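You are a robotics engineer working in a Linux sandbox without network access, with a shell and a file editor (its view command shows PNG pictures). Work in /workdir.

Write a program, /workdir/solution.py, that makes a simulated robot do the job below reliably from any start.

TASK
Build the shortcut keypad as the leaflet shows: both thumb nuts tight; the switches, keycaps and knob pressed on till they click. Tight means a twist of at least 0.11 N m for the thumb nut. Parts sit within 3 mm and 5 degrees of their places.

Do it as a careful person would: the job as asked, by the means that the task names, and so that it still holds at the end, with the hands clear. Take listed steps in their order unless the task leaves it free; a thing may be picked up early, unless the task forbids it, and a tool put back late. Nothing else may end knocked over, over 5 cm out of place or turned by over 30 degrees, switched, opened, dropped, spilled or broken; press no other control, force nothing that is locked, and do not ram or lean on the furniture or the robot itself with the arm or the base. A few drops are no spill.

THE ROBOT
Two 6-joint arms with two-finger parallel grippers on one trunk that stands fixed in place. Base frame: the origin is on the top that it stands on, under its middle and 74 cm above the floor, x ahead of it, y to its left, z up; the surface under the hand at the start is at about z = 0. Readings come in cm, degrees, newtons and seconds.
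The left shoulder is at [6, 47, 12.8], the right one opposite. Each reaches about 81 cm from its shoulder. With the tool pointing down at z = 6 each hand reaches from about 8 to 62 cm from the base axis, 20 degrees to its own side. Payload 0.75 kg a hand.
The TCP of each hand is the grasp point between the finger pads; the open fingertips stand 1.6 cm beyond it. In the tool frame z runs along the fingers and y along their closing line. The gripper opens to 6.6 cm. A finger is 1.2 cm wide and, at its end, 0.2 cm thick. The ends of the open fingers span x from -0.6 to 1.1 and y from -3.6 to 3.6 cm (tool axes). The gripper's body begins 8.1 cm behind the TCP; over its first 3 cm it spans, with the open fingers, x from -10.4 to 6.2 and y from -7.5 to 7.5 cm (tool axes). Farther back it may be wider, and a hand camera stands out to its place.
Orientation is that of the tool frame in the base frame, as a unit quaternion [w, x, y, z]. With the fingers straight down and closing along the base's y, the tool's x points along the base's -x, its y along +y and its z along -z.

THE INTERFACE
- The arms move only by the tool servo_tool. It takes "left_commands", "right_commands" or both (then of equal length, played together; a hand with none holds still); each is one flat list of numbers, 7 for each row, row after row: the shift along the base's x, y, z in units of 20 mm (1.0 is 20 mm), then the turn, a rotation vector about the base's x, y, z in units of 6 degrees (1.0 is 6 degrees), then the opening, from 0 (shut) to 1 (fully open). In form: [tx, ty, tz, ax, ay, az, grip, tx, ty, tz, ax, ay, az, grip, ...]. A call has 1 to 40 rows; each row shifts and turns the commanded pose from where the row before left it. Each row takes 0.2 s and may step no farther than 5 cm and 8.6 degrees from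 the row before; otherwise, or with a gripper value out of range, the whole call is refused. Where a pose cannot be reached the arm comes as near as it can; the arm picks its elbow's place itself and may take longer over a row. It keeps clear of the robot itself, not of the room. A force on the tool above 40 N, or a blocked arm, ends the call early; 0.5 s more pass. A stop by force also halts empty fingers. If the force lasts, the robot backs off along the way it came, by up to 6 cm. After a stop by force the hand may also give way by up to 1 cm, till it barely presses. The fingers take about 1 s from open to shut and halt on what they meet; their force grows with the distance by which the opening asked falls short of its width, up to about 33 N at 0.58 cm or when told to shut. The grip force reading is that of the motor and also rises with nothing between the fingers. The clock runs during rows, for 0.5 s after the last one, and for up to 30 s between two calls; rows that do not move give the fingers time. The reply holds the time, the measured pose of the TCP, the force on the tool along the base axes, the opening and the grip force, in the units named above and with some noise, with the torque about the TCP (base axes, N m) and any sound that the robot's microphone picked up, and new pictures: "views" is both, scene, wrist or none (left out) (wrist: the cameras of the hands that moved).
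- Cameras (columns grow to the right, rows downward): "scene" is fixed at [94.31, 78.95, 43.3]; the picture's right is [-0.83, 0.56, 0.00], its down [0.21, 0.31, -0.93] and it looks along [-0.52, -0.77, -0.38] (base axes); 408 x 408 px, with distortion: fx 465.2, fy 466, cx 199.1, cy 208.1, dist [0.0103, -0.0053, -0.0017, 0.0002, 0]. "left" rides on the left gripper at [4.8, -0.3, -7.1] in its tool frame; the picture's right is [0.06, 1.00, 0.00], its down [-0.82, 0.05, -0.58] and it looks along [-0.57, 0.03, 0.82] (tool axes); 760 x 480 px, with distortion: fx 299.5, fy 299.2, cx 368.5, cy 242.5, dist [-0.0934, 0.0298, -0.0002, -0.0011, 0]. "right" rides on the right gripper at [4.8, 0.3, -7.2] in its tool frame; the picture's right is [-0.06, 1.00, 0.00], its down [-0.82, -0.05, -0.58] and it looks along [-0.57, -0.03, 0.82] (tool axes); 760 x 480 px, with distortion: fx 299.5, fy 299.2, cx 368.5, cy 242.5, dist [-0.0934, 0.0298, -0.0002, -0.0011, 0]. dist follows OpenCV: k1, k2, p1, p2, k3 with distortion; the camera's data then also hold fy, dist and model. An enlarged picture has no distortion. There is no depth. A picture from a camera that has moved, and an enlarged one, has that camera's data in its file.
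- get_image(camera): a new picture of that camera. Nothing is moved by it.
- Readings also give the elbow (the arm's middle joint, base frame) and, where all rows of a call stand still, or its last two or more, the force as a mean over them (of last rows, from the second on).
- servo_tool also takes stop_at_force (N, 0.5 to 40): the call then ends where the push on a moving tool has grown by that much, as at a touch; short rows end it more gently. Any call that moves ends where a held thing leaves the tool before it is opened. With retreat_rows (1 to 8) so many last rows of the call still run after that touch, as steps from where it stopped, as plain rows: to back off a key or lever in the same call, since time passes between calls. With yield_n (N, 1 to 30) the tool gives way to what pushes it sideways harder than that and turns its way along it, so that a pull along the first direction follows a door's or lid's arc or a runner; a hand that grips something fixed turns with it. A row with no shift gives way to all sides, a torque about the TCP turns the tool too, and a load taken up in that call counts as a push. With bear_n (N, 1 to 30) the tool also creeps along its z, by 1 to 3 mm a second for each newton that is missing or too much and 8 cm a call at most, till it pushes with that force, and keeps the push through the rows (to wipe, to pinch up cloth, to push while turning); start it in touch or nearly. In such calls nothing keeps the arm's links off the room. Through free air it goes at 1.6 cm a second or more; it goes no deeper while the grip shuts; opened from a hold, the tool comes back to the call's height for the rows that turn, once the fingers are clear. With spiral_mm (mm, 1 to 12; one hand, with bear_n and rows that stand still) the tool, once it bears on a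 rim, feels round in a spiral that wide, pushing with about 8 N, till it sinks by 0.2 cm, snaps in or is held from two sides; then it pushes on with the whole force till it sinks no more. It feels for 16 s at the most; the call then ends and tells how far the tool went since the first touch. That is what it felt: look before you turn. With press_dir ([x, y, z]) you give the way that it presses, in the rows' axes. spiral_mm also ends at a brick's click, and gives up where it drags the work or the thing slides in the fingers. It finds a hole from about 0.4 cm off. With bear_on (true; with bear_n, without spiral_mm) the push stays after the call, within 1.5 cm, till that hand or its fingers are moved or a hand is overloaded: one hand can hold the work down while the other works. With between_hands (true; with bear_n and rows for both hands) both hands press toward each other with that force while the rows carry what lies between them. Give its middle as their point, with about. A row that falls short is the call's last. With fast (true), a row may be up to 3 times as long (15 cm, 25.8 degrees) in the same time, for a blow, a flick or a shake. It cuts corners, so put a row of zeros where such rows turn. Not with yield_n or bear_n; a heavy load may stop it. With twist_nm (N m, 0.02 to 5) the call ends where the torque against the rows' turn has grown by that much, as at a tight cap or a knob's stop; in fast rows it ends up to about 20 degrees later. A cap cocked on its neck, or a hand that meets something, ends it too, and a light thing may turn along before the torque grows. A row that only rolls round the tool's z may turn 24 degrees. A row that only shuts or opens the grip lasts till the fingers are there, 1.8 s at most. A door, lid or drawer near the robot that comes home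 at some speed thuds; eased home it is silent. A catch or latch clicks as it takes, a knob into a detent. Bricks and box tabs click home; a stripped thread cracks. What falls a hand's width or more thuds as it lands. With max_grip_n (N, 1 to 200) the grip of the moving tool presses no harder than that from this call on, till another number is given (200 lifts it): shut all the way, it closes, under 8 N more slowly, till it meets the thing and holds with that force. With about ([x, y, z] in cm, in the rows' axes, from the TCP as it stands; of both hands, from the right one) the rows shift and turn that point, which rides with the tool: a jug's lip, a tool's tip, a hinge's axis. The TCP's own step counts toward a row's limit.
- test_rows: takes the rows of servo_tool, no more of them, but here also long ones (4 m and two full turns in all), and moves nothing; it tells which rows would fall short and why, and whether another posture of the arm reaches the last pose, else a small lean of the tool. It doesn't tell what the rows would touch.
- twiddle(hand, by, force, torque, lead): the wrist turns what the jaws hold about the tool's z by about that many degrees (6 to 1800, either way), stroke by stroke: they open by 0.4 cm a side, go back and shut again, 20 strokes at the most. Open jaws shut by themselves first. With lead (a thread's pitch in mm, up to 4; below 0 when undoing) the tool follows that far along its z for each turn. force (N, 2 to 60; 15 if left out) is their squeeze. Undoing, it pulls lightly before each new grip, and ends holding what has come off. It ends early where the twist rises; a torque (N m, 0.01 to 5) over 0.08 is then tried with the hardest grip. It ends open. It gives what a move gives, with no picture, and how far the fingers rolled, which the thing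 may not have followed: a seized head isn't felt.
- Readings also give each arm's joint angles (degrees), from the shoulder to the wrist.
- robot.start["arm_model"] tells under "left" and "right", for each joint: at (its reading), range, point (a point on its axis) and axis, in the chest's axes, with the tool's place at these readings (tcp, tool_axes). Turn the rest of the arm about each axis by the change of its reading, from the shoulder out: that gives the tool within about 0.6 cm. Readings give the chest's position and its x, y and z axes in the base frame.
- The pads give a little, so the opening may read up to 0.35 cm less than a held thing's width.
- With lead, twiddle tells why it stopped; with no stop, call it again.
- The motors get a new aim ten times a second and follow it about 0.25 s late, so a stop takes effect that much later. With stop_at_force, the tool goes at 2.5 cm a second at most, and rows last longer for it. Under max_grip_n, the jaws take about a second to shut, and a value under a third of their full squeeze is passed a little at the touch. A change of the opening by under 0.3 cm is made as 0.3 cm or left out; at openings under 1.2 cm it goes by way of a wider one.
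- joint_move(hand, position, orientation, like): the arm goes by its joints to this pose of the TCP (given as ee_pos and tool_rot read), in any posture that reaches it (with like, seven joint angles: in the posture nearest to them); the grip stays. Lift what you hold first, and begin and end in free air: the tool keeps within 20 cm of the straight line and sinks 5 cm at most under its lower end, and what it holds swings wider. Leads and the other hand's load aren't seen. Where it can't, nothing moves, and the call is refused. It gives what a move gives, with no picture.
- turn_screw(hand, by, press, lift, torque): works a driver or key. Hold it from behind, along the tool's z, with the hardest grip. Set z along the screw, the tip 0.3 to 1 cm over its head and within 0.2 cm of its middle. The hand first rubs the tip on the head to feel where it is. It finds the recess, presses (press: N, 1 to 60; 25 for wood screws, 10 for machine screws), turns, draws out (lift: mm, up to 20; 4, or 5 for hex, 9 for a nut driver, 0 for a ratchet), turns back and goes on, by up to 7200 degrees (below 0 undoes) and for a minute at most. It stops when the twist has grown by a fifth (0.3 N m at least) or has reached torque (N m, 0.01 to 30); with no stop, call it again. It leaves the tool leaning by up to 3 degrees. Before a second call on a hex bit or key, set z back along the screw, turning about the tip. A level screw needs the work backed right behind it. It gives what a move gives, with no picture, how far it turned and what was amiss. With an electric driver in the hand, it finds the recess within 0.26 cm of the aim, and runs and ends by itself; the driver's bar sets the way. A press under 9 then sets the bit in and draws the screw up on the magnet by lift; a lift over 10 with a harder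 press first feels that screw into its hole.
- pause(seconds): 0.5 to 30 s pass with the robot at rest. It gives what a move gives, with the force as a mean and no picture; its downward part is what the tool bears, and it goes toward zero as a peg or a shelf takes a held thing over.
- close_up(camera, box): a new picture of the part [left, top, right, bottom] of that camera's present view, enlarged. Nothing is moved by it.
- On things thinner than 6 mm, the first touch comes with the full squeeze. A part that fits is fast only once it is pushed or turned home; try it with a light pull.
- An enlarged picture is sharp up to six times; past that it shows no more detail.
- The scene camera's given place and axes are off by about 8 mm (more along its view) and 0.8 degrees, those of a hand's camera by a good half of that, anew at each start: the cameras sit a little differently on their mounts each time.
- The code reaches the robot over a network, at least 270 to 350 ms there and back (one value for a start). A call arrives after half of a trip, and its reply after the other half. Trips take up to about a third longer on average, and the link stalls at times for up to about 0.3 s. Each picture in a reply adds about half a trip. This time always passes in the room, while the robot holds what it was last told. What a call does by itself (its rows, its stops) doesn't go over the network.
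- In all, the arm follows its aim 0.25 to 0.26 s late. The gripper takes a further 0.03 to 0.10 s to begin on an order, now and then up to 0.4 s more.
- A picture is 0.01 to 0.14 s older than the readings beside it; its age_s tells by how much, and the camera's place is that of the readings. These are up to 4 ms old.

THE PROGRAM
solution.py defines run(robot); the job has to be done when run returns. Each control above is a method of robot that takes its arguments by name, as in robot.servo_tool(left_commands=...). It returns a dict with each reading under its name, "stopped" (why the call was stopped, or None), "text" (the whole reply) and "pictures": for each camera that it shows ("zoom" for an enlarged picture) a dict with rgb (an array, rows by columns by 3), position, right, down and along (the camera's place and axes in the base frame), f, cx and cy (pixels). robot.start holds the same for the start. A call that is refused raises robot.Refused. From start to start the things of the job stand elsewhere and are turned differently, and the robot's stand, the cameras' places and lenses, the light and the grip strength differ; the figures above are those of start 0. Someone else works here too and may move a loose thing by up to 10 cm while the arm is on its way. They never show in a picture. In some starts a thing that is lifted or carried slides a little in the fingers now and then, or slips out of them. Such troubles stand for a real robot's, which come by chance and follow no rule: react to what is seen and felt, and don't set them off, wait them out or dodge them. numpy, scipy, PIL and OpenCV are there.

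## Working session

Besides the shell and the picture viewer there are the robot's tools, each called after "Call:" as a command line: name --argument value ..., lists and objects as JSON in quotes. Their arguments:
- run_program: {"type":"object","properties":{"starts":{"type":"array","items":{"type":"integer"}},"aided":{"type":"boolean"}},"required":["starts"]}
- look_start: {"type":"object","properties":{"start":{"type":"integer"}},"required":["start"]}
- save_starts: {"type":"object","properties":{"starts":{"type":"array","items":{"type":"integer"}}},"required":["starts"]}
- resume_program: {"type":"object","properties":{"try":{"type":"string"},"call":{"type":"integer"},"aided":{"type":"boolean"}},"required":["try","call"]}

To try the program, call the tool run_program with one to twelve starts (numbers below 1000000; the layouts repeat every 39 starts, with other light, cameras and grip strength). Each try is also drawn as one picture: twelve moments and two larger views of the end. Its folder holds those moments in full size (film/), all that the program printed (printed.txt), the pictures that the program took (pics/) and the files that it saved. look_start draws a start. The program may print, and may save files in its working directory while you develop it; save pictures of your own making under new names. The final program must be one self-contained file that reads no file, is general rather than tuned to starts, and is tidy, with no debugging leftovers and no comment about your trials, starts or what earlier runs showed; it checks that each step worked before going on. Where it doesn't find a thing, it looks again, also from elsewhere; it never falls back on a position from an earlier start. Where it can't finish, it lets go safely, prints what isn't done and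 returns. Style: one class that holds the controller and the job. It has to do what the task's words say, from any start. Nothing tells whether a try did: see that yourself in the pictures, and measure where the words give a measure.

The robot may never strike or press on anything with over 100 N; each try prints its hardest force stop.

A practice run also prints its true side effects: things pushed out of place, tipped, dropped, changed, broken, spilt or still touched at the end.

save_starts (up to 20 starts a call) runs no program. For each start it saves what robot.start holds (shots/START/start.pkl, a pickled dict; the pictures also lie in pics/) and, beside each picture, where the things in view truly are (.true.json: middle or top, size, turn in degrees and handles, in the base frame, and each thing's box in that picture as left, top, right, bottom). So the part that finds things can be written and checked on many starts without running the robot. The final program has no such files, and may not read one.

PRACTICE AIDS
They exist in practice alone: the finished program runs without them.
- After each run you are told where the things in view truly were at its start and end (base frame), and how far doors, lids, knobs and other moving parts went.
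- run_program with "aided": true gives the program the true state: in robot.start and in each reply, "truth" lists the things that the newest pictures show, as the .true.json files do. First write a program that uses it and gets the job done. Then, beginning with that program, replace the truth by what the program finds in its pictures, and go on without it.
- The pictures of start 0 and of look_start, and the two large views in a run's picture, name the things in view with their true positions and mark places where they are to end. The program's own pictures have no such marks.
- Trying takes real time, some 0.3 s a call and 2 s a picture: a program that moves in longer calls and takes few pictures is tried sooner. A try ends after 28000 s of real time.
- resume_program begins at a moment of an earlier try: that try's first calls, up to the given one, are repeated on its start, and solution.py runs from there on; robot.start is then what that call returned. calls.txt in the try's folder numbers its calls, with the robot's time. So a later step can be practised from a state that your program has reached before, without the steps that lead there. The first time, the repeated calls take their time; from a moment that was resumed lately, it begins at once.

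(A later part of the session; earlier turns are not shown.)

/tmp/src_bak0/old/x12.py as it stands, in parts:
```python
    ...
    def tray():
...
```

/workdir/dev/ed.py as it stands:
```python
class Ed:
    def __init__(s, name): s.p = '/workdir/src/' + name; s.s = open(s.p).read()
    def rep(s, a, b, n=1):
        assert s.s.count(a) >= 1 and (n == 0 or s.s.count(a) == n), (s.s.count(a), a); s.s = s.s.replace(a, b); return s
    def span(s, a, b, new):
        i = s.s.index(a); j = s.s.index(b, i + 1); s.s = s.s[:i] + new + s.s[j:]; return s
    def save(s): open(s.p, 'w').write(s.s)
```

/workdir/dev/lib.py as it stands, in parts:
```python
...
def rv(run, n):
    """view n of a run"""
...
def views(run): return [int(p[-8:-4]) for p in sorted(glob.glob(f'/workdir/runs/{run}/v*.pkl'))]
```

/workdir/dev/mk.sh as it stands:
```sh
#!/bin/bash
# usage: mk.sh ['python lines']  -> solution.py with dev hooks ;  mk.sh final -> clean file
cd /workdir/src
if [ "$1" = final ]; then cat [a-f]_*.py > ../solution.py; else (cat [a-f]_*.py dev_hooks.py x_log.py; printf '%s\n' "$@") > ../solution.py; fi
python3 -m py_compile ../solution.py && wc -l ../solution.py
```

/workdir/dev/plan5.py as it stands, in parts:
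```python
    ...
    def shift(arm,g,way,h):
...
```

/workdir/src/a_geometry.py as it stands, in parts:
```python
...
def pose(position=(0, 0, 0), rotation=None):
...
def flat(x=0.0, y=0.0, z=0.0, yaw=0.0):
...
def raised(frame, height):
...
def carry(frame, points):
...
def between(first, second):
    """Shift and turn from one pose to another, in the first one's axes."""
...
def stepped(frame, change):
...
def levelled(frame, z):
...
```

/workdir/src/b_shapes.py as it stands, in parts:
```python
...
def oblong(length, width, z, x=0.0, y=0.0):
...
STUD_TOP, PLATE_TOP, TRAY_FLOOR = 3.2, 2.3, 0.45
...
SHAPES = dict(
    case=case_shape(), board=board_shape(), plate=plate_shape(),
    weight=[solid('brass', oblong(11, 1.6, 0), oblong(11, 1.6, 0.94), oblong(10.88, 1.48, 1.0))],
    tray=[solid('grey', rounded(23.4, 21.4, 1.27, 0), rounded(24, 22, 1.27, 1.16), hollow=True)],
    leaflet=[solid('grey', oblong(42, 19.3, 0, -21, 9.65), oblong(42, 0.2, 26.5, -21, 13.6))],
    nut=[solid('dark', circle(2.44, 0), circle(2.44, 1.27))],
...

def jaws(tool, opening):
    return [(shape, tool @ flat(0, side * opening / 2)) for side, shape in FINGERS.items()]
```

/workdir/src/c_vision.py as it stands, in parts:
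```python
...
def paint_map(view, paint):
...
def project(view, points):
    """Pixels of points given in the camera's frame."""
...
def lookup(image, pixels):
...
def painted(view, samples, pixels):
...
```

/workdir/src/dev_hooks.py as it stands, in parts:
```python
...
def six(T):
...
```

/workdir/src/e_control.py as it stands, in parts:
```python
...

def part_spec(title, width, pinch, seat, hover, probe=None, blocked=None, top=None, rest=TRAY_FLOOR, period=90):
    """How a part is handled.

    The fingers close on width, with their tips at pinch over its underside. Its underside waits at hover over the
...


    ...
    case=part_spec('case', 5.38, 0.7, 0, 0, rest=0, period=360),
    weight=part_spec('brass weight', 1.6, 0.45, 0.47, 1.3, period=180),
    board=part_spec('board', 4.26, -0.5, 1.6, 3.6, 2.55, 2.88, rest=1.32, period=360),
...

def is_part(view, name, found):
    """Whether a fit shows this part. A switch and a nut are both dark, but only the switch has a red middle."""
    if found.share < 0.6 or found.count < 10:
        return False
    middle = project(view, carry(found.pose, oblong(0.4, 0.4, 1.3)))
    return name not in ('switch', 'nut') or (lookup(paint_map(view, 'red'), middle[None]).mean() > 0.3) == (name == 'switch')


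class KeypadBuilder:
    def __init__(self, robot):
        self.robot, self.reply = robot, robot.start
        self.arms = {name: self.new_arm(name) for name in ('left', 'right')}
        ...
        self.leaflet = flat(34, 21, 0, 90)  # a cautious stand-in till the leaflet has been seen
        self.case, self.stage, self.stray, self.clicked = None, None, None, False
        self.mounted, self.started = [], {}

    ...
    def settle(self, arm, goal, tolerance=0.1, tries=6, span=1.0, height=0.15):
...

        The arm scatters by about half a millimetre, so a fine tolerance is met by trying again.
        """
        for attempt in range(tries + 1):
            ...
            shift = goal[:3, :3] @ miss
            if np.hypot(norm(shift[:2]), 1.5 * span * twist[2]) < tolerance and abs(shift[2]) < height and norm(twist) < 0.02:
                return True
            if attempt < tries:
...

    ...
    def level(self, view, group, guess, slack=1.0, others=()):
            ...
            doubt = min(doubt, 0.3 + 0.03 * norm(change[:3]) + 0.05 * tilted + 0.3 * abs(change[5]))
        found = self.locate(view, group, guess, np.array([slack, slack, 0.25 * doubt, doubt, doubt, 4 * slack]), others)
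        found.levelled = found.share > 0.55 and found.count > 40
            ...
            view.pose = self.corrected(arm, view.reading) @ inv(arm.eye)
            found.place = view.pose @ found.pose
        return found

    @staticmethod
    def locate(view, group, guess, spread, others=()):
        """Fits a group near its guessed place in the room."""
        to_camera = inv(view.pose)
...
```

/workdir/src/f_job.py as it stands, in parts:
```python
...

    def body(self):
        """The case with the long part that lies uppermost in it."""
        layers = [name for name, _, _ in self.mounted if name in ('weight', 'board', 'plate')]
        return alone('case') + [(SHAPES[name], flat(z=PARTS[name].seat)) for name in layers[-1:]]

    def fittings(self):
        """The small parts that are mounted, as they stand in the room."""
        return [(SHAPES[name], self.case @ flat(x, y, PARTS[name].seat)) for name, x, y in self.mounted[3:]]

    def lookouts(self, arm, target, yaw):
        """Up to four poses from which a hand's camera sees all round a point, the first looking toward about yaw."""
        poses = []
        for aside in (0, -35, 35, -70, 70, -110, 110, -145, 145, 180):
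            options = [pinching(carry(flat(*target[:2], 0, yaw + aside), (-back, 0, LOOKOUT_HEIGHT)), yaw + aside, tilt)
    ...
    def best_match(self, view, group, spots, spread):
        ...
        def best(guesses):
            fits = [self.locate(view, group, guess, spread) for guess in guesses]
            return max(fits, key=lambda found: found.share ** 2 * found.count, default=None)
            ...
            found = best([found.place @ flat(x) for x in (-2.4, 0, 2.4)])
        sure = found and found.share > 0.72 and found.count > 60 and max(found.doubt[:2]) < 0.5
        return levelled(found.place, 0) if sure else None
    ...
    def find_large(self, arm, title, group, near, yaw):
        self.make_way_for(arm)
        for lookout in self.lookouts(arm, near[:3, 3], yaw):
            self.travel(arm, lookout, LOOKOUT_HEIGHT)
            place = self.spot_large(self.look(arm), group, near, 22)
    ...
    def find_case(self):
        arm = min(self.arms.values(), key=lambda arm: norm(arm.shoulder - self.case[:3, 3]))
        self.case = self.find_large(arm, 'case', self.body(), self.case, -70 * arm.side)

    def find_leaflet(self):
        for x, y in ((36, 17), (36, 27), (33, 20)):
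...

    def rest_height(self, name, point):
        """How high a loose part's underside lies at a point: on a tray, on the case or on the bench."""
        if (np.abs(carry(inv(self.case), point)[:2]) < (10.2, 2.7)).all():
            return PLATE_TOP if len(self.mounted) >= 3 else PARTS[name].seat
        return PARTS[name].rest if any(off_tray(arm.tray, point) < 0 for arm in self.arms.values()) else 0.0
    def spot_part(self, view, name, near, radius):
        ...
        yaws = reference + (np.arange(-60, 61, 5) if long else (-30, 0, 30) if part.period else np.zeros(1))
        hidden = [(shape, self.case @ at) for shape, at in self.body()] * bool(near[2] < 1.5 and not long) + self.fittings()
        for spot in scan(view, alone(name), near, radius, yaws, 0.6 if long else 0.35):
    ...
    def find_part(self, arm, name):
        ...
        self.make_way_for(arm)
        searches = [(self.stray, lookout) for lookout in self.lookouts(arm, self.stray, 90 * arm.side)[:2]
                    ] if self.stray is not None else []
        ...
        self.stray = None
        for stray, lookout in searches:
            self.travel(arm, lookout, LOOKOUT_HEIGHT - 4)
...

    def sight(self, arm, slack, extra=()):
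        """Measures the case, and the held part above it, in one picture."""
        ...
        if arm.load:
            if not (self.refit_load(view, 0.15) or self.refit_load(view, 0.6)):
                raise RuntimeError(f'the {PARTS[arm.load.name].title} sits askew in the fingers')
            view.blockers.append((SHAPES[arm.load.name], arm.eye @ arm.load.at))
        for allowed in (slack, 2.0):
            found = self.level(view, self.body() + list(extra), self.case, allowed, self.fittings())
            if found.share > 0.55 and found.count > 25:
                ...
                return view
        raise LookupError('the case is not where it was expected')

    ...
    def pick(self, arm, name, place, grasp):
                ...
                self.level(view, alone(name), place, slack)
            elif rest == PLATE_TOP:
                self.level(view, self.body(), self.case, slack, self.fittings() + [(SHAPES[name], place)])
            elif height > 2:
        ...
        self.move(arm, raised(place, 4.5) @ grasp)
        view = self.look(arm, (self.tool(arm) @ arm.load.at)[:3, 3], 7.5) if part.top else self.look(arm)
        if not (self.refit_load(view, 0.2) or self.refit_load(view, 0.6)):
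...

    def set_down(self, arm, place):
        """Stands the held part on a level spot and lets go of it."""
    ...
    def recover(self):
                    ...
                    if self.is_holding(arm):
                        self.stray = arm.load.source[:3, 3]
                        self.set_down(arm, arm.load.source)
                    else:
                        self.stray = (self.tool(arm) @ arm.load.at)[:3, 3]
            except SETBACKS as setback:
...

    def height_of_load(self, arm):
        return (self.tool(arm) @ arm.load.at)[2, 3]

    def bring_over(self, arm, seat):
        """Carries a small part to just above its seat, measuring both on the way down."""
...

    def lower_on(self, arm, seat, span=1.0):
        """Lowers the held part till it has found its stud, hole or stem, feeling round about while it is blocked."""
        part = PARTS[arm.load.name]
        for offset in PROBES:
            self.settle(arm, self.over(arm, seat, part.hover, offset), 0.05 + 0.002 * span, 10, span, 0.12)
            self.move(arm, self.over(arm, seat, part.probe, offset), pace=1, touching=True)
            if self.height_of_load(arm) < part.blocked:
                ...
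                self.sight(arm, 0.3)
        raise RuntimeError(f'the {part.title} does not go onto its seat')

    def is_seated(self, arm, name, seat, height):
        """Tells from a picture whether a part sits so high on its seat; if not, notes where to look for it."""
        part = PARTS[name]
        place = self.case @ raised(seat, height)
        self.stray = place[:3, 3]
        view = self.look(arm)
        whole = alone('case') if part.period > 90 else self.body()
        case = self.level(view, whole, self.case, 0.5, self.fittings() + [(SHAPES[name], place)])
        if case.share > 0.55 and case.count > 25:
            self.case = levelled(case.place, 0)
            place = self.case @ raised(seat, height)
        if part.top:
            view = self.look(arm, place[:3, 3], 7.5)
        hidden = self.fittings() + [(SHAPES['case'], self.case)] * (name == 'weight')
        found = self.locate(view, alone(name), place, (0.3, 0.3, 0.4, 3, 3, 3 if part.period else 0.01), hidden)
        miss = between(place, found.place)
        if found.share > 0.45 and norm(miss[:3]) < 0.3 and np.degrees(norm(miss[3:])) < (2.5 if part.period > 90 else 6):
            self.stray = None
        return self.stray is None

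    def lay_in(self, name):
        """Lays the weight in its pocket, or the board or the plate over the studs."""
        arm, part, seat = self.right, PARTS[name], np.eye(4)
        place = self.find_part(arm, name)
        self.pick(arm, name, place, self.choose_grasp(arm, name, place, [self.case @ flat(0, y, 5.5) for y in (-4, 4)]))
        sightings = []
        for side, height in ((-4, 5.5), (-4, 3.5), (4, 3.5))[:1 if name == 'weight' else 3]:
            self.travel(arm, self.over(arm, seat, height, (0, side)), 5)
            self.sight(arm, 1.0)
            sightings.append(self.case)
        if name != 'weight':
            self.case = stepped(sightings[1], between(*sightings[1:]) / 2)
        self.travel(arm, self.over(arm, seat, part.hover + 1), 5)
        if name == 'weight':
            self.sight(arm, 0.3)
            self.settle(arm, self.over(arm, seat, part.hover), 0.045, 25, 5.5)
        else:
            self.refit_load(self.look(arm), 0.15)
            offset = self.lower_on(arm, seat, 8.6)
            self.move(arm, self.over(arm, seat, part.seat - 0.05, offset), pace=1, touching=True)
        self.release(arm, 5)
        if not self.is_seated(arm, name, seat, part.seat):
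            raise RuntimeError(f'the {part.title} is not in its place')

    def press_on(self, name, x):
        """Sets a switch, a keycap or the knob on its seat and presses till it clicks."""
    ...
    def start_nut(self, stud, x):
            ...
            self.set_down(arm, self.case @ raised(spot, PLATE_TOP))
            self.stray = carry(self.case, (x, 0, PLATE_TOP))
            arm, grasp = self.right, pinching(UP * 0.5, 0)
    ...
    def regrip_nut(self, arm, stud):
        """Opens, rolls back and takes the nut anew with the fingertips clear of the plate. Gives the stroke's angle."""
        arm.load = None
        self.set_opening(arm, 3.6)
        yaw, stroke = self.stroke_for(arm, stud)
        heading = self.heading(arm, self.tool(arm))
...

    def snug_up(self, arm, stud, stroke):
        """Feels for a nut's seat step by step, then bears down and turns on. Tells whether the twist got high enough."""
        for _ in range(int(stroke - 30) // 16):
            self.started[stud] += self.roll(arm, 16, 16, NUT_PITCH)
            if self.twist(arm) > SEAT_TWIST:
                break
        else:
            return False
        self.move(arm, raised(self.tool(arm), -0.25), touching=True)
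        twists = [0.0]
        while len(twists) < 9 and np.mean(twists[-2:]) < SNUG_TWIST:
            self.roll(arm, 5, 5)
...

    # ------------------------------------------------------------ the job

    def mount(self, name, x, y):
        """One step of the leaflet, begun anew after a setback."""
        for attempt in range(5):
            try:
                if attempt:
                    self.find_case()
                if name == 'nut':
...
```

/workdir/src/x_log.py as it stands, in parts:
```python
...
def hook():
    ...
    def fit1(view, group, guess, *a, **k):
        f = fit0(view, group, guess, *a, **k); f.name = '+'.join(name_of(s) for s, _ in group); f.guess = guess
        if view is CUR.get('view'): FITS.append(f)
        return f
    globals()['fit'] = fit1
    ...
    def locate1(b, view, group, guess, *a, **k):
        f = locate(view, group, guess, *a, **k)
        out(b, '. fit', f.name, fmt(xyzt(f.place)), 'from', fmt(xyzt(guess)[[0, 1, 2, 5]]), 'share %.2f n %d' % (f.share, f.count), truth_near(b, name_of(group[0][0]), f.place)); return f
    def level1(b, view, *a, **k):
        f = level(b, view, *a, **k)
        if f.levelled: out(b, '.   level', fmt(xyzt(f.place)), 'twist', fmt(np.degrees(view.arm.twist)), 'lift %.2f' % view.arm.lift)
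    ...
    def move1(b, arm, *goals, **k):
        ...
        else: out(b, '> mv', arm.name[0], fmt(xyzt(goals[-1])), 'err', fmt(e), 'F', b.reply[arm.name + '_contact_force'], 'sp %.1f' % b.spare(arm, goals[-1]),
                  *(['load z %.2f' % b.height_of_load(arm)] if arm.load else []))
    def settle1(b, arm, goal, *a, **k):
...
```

View /workdir/dev/m.png

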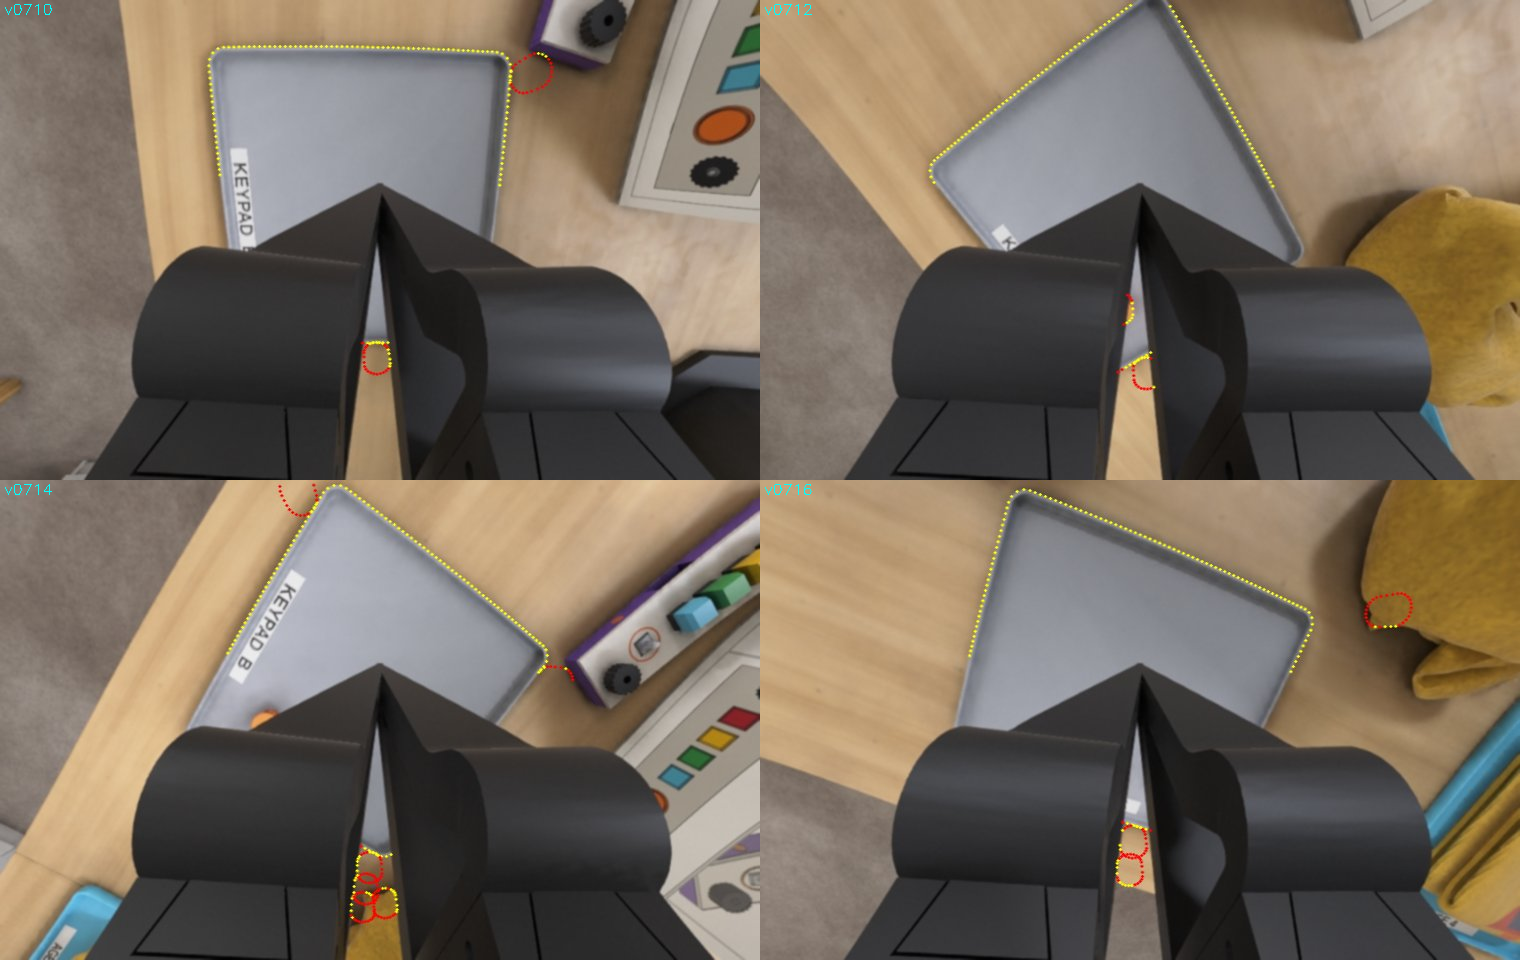

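```bash
cd /workdir/dev
cat > p.py <<'E'
from ed import Ed
e=Ed('e_control.py')
e.rep("""    def locate(view, group, guess, spread, others=()):
        \"\"\"Fits a group near its guessed place in the room.\"\"\"""","""    def locate(view, group, guess, spread, others=(), restarts=0):
        \"\"\"Fits a group near its guessed place in the room, starting anew nearby while much of it is unconfirmed.\"\"\"""")
e.rep("""        found.place = view.pose @ found.pose
        return found
""","""        for nudge in NUDGES[:restarts]:
            if 0.3 < found.share < 0.92:
                wider = np.maximum(spread, (1, 1, 0.5, 2, 2, 4))
                other = fit(view, group, stepped(found.pose, nudge), wider, others, 0, (8, 5, 3, 2.5, 2), start)
                found = other if other.count > 1.04 * found.count and other.share > found.share else found
        found.place = view.pose @ found.pose
        return found
""")
e.rep("doubt, doubt, 4 * slack]), others)","doubt, doubt, 4 * slack]), others, 24)")
e.rep("\n\ndef part_spec","NUDGES = np.random.default_rng(0).normal(size=(24, 6)) * (0.5, 0.3, 0.5, 0.03, 0.04, 0.02)\n\n\ndef part_spec")
e.rep("""        The arm scatters by about half a millimetre, so a fine tolerance is met by trying again.
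""","""        The arm scatters by about half a millimetre, so a fine tolerance is met by trying again, ever more leniently.
""")
e.rep("""            if np.hypot(norm(shift[:2]), 1.5 * span * twist[2]) < tolerance and abs(shift[2]) < height and norm(twist) < 0.02:
""","""            worst = max(np.hypot(norm(shift[:2]), 1.5 * span * twist[2]) / tolerance, abs(shift[2]) / height, norm(twist) / 0.02)
            if worst < 1 + (attempt / tries) ** 2:
""")
e.span("def is_part(","class KeypadBuilder",'''def is_part(view, name, found):
    """Whether a fit shows this part. A switch and a nut are both dark, but only the switch has a red middle."""
    if found.share < 0.6 or found.count < (45 if PARTS[name].period > 90 else 10):
        return False
    if name in ('switch', 'nut'):
        middle = project(view, carry(found.pose, oblong(0.4, 0.4, 1.3)))
        return (lookup(paint_map(view, 'red'), middle[None]).mean() > 0.3) == (name == 'switch')
    return name == 'plate' or painted(view, found.samples, (found.samples.at - 3 * found.samples.normal)[:, None]).mean() > 0.55


''')
e.rep("self.case, self.stage, self.stray, self.clicked = None, None, None, False","self.case, self.case_lost, self.stage = None, False, None\n        self.stray, self.stray_seen, self.clicked = None, False, False")
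e.rep("weight=part_spec('brass weight', 1.6, 0.45, 0.47, 1.3, period=180)","weight=part_spec('brass weight', 1.6, 0.45, 0.42, 1.3, period=180)")
e.save()
e=Ed('b_shapes.py')
e.rep("def jaws(","""def hiding(shape):
    \"\"\"A shape that covers what lies behind it but has no outline of its own to be fitted.\"\"\"
    return [Record(**{**vars(piece), 'edges': piece.edges[:0]}) for piece in shape]


def jaws(""")
e.save()
e=Ed('f_job.py')
e.span("    def body(self)","    def lookouts",'''    def body(self):
        """The case with the long part that lies uppermost in it, covered here and there by the small parts."""
        layers = [(SHAPES[name], flat(z=PARTS[name].seat)) for name, _, _ in self.mounted[:3]]
        return alone('case') + layers[-1:] + [(hiding(SHAPES[name]), flat(x, y, PARTS[name].seat)) for name, x, y in self.mounted[3:]]

    def placed(self, group):
        return [(shape, self.case @ at) for shape, at in group]

    def fittings(self):
        """The small parts that are mounted, as they stand in the room."""
        return self.placed(self.body()[2:])

''')
e.rep("""            fits = [self.locate(view, group, guess, spread) for guess in guesses]""","""            fits = [self.locate(view, group, guess, spread, restarts=8) for guess in guesses]""")
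e.rep("sure = found and found.share > 0.72 and found.count > 60 and max(found.doubt[:2]) < 0.5","sure = found and found.count > 60 and found.share > (0.6 if found.count > 180 else 0.72) and max(found.doubt[:2]) < 0.5")
e.rep("""        self.make_way_for(arm)
        for lookout in self.lookouts(arm, near[:3, 3], yaw):""","""        self.make_way_for(arm)
        arm.grip = 1.0
        for lookout in self.lookouts(arm, near[:3, 3], yaw):""")
e.rep("""self.case, -70 * arm.side)
""","""self.case, -70 * arm.side)
        self.case_lost = False
""")
e.rep("hidden = [(shape, self.case @ at) for shape, at in self.body()] * bool(near[2] < 1.5 and not long) + self.fittings()","hidden = self.placed(self.body()) if near[2] < 1.5 and not long else self.fittings()")
e.span("""        searches = [(self.stray, lookout)""","        for stray, lookout in searches:","""        if self.stray_seen:
            self.stray_seen = False
            return self.stray
        arm.grip, searches = 1.0, []
        if self.stray is not None:
            searches = [(self.stray[:3, 3], lookout) for lookout in self.lookouts(arm, self.stray[:3, 3], 90 * arm.side)[:3]]
        searches += [(None, lookout) for lookout in self.lookouts(arm, arm.tray[:3, 3], 90 * arm.side)]
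        self.stray = None
""")
e.rep("self.body() + list(extra), self.case, allowed, self.fittings())","self.body() + list(extra), self.case, allowed)")
e.rep("""        raise LookupError('the case is not where it was expected')""","""        self.case_lost = True
        raise LookupError('the case is not where it was expected')""")
e.rep("""            elif rest == PLATE_TOP:
                self.level(view, self.body(), self.case, slack, self.fittings() + [(SHAPES[name], place)])""","""            elif self.is_on_case(place[:3, 3]):
                self.level(view, self.body(), self.case, 1.0, [(SHAPES[name], place)])""")
e.rep("""    def rest_height(self""","""    def is_on_case(self, point):
        return (np.abs(carry(inv(self.case), point)[:2]) < (10.2, 2.7)).all()

    def rest_height(self""")
e.rep("if (np.abs(carry(inv(self.case), point)[:2]) < (10.2, 2.7)).all():\n            return PLATE","if self.is_on_case(point):\n            return PLATE")
e.rep("self.stray = arm.load.source[:3, 3]","self.stray = arm.load.source")
e.rep("self.stray = (self.tool(arm) @ arm.load.at)[:3, 3]","self.stray = self.tool(arm) @ arm.load.at")
e.rep("self.stray = carry(self.case, (x, 0, PLATE_TOP))","self.stray = self.case @ raised(spot, PLATE_TOP)")
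e.span("            self.move(arm, self.over(arm, seat, part.probe, offset)","        raise RuntimeError(f'the {part.title} does not go onto","""            if all(self.sinks(arm, self.over(arm, seat, aim, offset), limit) for aim, limit in depths):
                return offset
            self.move(arm, self.over(arm, seat, part.hover + 0.6, offset))
            if part.period > 90:
                self.check_load(self.look(arm), 0.4)
            else:
                self.sight(arm, 0.3)
""")
e.rep("""        part = PARTS[arm.load.name]
        for offset in PROBES:""","""        part = PARTS[arm.load.name]
        depths = [(part.probe, part.blocked)] + [(part.seat - 0.05, part.seat + 0.45)] * (part.period > 90)
        for offset in PROBES:""")
e.rep("""    def lower_on(""","""    def sinks(self, arm, goal, limit):
        \"\"\"Lowers the held part, and tells whether it got below a height.\"\"\"
        self.move(arm, goal, pace=1, touching=True)
        return (self.tool(arm) @ arm.load.at)[2, 3] < limit

    def lower_on(""")
e.span("    def height_of_load","    def bring_over","")
e.rep("""    def sight(self""","""    def check_load(self, view, slack):
        if not (self.refit_load(view, slack) or self.refit_load(view, 0.7)):
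            raise RuntimeError(f'the {PARTS[view.arm.load.name].title} sits askew in the fingers')

    def sight(self""")
e.rep("""            if not (self.refit_load(view, 0.15) or self.refit_load(view, 0.6)):
                raise RuntimeError(f'the {PARTS[arm.load.name].title} sits askew in the fingers')
""","""            self.check_load(view, 0.15)
""")
e.span("        view = self.look(arm, (self.tool(arm) @ arm.load.at)","    def set_down","""        self.check_load(self.look(arm, (self.tool(arm) @ arm.load.at)[:3, 3], 7.5) if part.top else self.look(arm), 0.2)

""")
e.span("    def is_seated","    def press_on",'''    def is_seated(self, arm, name, seat, height):
        """Tells from a picture whether a part sits so high on its seat; if not, notes where it is."""
        part, view = PARTS[name], self.look(arm)
        place = self.case @ raised(seat, height)
        case = self.level(view, alone('case') if part.period > 90 else self.body(), self.case, 0.5, [(SHAPES[name], place)])
        if case.share > 0.55 and case.count > 25:
            self.case = levelled(case.place, 0)
            place = self.case @ raised(seat, height)
        if part.top:
            view = self.look(arm, place[:3, 3], 7.5)
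        hidden = self.placed(self.body()) if name == 'weight' else self.fittings()
        found = self.locate(view, alone(name), place, (0.3, 0.3, 0.4, 3, 3, 3 if part.period else 0.01), hidden)
        miss = between(place, found.place)
        seated = (found.share > 0.45 and norm(miss[:3]) < 0.3 and np.degrees(norm(miss[3:])) < 5
                  and (name != 'weight' or miss[2] < 0.1))
        self.stray_seen = not seated and found.share > 0.8
        self.stray = None if seated else levelled(found.place, found.place[2, 3]) if self.stray_seen else place
        return seated

    def lay_in(self, name):
        """Lays the weight in its pocket, or the board or the plate over the studs, which they hide from above."""
        arm, part, seat = self.right, PARTS[name], np.eye(4)
        place = self.find_part(arm, name)
        self.pick(arm, name, place, self.choose_grasp(arm, name, place, [self.case @ flat(0, y, 5.5) for y in (-4, 4)]))
        sightings = []
        for side, height in ((0, 6), (0, 2.3)) if name == 'weight' else ((-4, 5.5), (-4, 3.5), (4, 3.5)):
            self.travel(arm, self.over(arm, seat, height, (0, side)), 5)
            self.sight(arm, 1.0)
            sightings.append(self.case)
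        if name == 'weight':
            self.settle(arm, self.over(arm, seat, part.hover), 0.045, 20, 5.5, 0.18)
        else:
            self.case = stepped(sightings[1], between(*sightings[1:]) / 2)
            self.travel(arm, self.over(arm, seat, part.hover + 1), 5)
            self.check_load(self.look(arm), 0.15)
            self.lower_on(arm, seat, 8.6)
        self.release(arm, 5)
        if not self.is_seated(arm, name, seat, part.seat):
            raise RuntimeError(f'the {part.title} is not in its place')

''')
e.rep("""            raise RuntimeError(f'the {part.title} is not in its place')
        self.stray = None
        return self.clicked""","""            raise RuntimeError(f'the {part.title} is not in its place')
        self.stray, self.stray_seen = None, False
        return self.clicked""")
e.rep("""        arm.load = None
        return stroke""","""        arm.load = None
        self.move(arm, raised(self.tool(arm), -0.2), touching=True)
        return stroke""")
e.rep("Opens, rolls back and takes the nut anew with the fingertips clear of the plate. Gives the stroke's angle.","Opens, rolls back, takes the nut anew and bears on it, so that the case stays put. Gives the stroke's angle.")
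e.span("    def snug_up(self","    # ------------------------------------------------------------ the job",'''    def snug_up(self, arm, stud, stroke):
        """Turns a nut in short steps, and in shorter ones once it resists. Tells whether the twist got high enough."""
        twists = [0.0, 0.0]
        while stroke > 0 and np.mean(twists[-2:]) < SNUG_TWIST and sum(twist > SEAT_TWIST for twist in twists) < 8:
            step = 4 if twists[-1] > SEAT_TWIST else 15
            self.started[stud] += self.roll(arm, step, step, NUT_PITCH) if twists[-1] < SNUG_TWIST + 0.04 else 0
            twists.append(self.twist(arm))
            stroke -= step
        return np.mean(twists[-2:]) > SNUG_TWIST - 0.04

''')
e.rep("""        for attempt in range(5):
            try:
                if attempt:
                    self.find_case()""","""        for _ in range(6):
            try:
                if self.case_lost:
                    self.find_case()""")
e.save()
e=Ed('x_log.py')
e.rep("['load z %.2f' % b.height_of_load(arm)]","['load z %.2f' % (b.tool(arm) @ arm.load.at)[2, 3]]")
e.rep("for s, _ in group); f.guess","for s, _ in group[:3]); f.guess")
e.rep("        if view is CUR.get('view'): FITS.append(f)\n","        if view is CUR.get('view') and not (len(a) == 5 and a[3] == (8, 5, 3, 2.5, 2)): FITS.append(f)\n")
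e.rep("        f = locate(view, group, guess, *a, **k)\n","        f = locate(view, group, guess, *a, **k)\n        if FITS and view is CUR.get('view'): FITS[-1] = f\n        if f.share < .3 and f.name != 'case' and len(FITS) > 2: return f\n")
e.save()
E
python3 p.py; ./mk.sh; cat > t21.py <<'E'
exec(open('/workdir/dev/lib.py').read())
import sys
# refit all stored case fits with restarts
for run in ['029_start0','029_start16','029_start12','029_start1']:
  out=[]
  for n in views(run):
    d=pickle.load(open(f'/workdir/runs/{run}/v{n:04d}.pkl','rb'))
    fs=[f for f in d['fits'] if f[0] in('case','case+weight','case+board','tray')]
    if len(fs)!=1: continue
    v=rv(run,n); name,p,g=fs[0]
    grp=alone(name.split('+')[0])+[(SHAPES[k],flat(z=PARTS[k].seat)) for k in name.split('+')[1:]]
    sp=np.array([1,1,.2,.7,.7,4.])
    a=KeypadBuilder.locate(v,grp,v.pose@g,sp); t=time.time(); b=KeypadBuilder.locate(v,grp,v.pose@g,sp,restarts=24)
    if a.share<.9: print(run,n,name,'%.2f %d -> %.2f %d'%(a.share,a.count,b.share,b.count),six(inv(a.place)@b.place),'%.1fs'%(time.time()-t))
E
python3 t21.py
```

```text
1589 ../solution.pyTraceback (most recent call last):
  File "/workdir/dev/p.py", line 6, in <module>
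    e.rep("""        found.place = view.pose @ found.pose
    ~~~~~^^^^^^^^^^^^^^^^^^^^^^^^^^^^^^^^^^^^^^^^^^^^^^^^
            return found
            ^^^^^^^^^^^^
    ...<6 lines>...
            return found
            ^^^^^^^^^^^^
    """)
    ^^^^
  File "/workdir/dev/ed.py", line 4, in rep
    assert s.s.count(a) >= 1 and (n == 0 or s.s.count(a) == n), (s.s.count(a), a); s.s = s.s.replace(a, b); return s
           ^^^^^^^^^^^^^^^^^^^^^^^^^^^^^^^^^^^^^^^^^^^^^^^^^^^
AssertionError: (2, '        found.place = view.pose @ found.pose\n        return found\n')
Traceback (most recent call last):
  File "/workdir/dev/t21.py", line 13, in <module>
    a=KeypadBuilder.locate(v,grp,v.pose@g,sp); t=time.time(); b=KeypadBuilder.locate(v,grp,v.pose@g,sp,restarts=24)
                                                                ~~~~~~~~~~~~~~~~~~~~^^^^^^^^^^^^^^^^^^^^^^^^^^^^^^^
TypeError: KeypadBuilder.locate() got an unexpected keyword argument 'restarts'
```

```bash
cd /workdir/dev; python3 - <<'E'
s=open('p.py').read()
s=s.replace('''e.rep("""        found.place = view.pose @ found.pose
        return found
""","""        for nudge''','''e.rep("""search, reaches)
        found.place = view.pose @ found.pose
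        return found
""","""search, reaches)
        for nudge''')
open('p.py','w').write(s)
E
python3 p.py; ./mk.sh; python3 t21.py
```

```text
1614 ../solution.py
029_start0 12 tray 0.61 34 -> 0.73 40 [ 0.   -0.41 -0.02 -0.08 -0.13  0.04] 0.3s
029_start0 50 case 0.79 152 -> 0.87 185 [ 0.21 -0.21  0.42 -0.22 -1.16 -0.8 ] 0.9s
029_start0 87 tray 0.85 114 -> 0.99 133 [-0.1   0.07  0.08  0.2  -1.33  0.09] 0.0s
029_start16 85 case+weight 0.82 137 -> 0.82 137 [0. 0. 0. 0. 0. 0.] 1.0s
029_start16 87 case+weight 0.70 153 -> 0.70 153 [ 0.  0.  0. -0.  0. -0.] 1.0s
029_start16 89 case+weight 0.65 138 -> 0.67 144 [ 0.11  0.01  0.03  0.27  0.48 -0.23] 1.0s
029_start12 68 case+weight 0.81 169 -> 0.81 169 [ 0.  0. -0.  0. -0.  0.] 1.1s
029_start12 109 case 0.01 126 -> 0.01 126 [-0.  0.  0. -0. -0.  0.] 0.1s
029_start12 114 tray 0.58 47 -> 0.63 52 [ 0.09 -0.03 -0.04  0.27  0.16 -0.02] 0.3s
029_start12 423 tray 0.89 70 -> 0.94 73 [-0.04 -0.09 -0.    0.65  0.1  -0.02] 0.0s
029_start12 536 tray 0.89 73 -> 0.89 73 [0. 0. 0. 0. 0. 0.] 0.3s
029_start1 63 case+weight 0.81 172 -> 0.81 172 [-0.  0. -0. -0. -0.  0.] 1.0s
029_start1 65 case+weight 0.85 163 -> 0.85 163 [ 0.  0. -0.  0. -0. -0.] 1.0s
029_start1 106 case 0.02 82 -> 0.02 82 [-0.  0.  0.  0. -0.  0.] 0.1s
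029_start1 111 tray 0.89 81 -> 0.89 81 [0. 0. 0. 0. 0. 0.] 0.3s
029_start1 120 tray 0.89 152 -> 0.95 161 [-0.01 -0.07  0.01  0.63 -0.44 -0.1 ] 0.0s
029_start1 378 tray 0.88 66 -> 0.88 66 [ 0.  0.  0. -0. -0.  0.] 0.3s
029_start1 461 tray 0.69 58 -> 0.75 62 [-0.08 -0.08  0.01  0.64 -0.07  0.02] 0.4s
029_start1 492 tray 0.62 47 -> 0.77 59 [ 0.23 -0.34 -0.34  0.59 -0.57  0.51] 0.3s
```

```bash
cd /workdir/dev; cat > p.py <<'E'
from ed import Ed
e=Ed('f_job.py')
e.span("        layers = [(SHAPES[name], flat","    def placed",'''        layers = [(SHAPES[name] if name in ('board', 'plate') else hiding(SHAPES[name]), flat(x, y, PARTS[name].seat))
                  for name, x, y in self.mounted]
        return alone('case') + layers[:3][-1:] + layers[3:]

''')
e.save()
E
python3 p.py; ./mk.sh; cat > sum.sh <<'E'
#!/bin/bash
# sum.sh run : step times, probes, setbacks
cd /workdir/runs; for r in $1*; do awk -v r=$r 'BEGIN{printf "%s: ", r} /^== state/{ if (t!="") printf "%s %ds%s%s; ", nm, $NF-t, (p>1? " p" p:""), (sh?" shift" sh:""); t=$NF; nm=$5; p=0; sh=0} /lower_on/{lo=1} /release/{lo=0} lo&&/> st/{p++} /shift_case/{sh++} /^Setback/{printf "[S@%d] ", n} {if ($1+0==$1) n=$1} END{print ""}' $r/trace.txt; done
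E
chmod +x sum.sh; ./sum.sh 029
```

```text
1615 ../solution.py
029_start0: [S@56] [S@67] [S@80] [S@93] [S@106] weight 252s shift1; 
029_start1: weight 70s; board 63s; plate 59s; [S@111] [S@186] nut 289s p2 shift1; nut 228s; switch 96s p2; switch 60s; switch 62s; switch 108s p5; red 88s; yellow 51s; green 83s; blue 88s; [S@716] [S@733] [S@742] [S@751] [S@760] knob 172s; 
029_start12: weight 89s shift1; board 63s; plate 55s; nut 207s; nut 233s shift1; switch 91s p2; switch 49s; switch 67s p3; switch 46s; red 77s; [S@529] yellow 119s; green 105s p3; blue 56s; knob 63s; 
029_start16: weight 119s shift1; [S@97] [S@106] [S@115] [S@124] [S@136] board 178s; 
```

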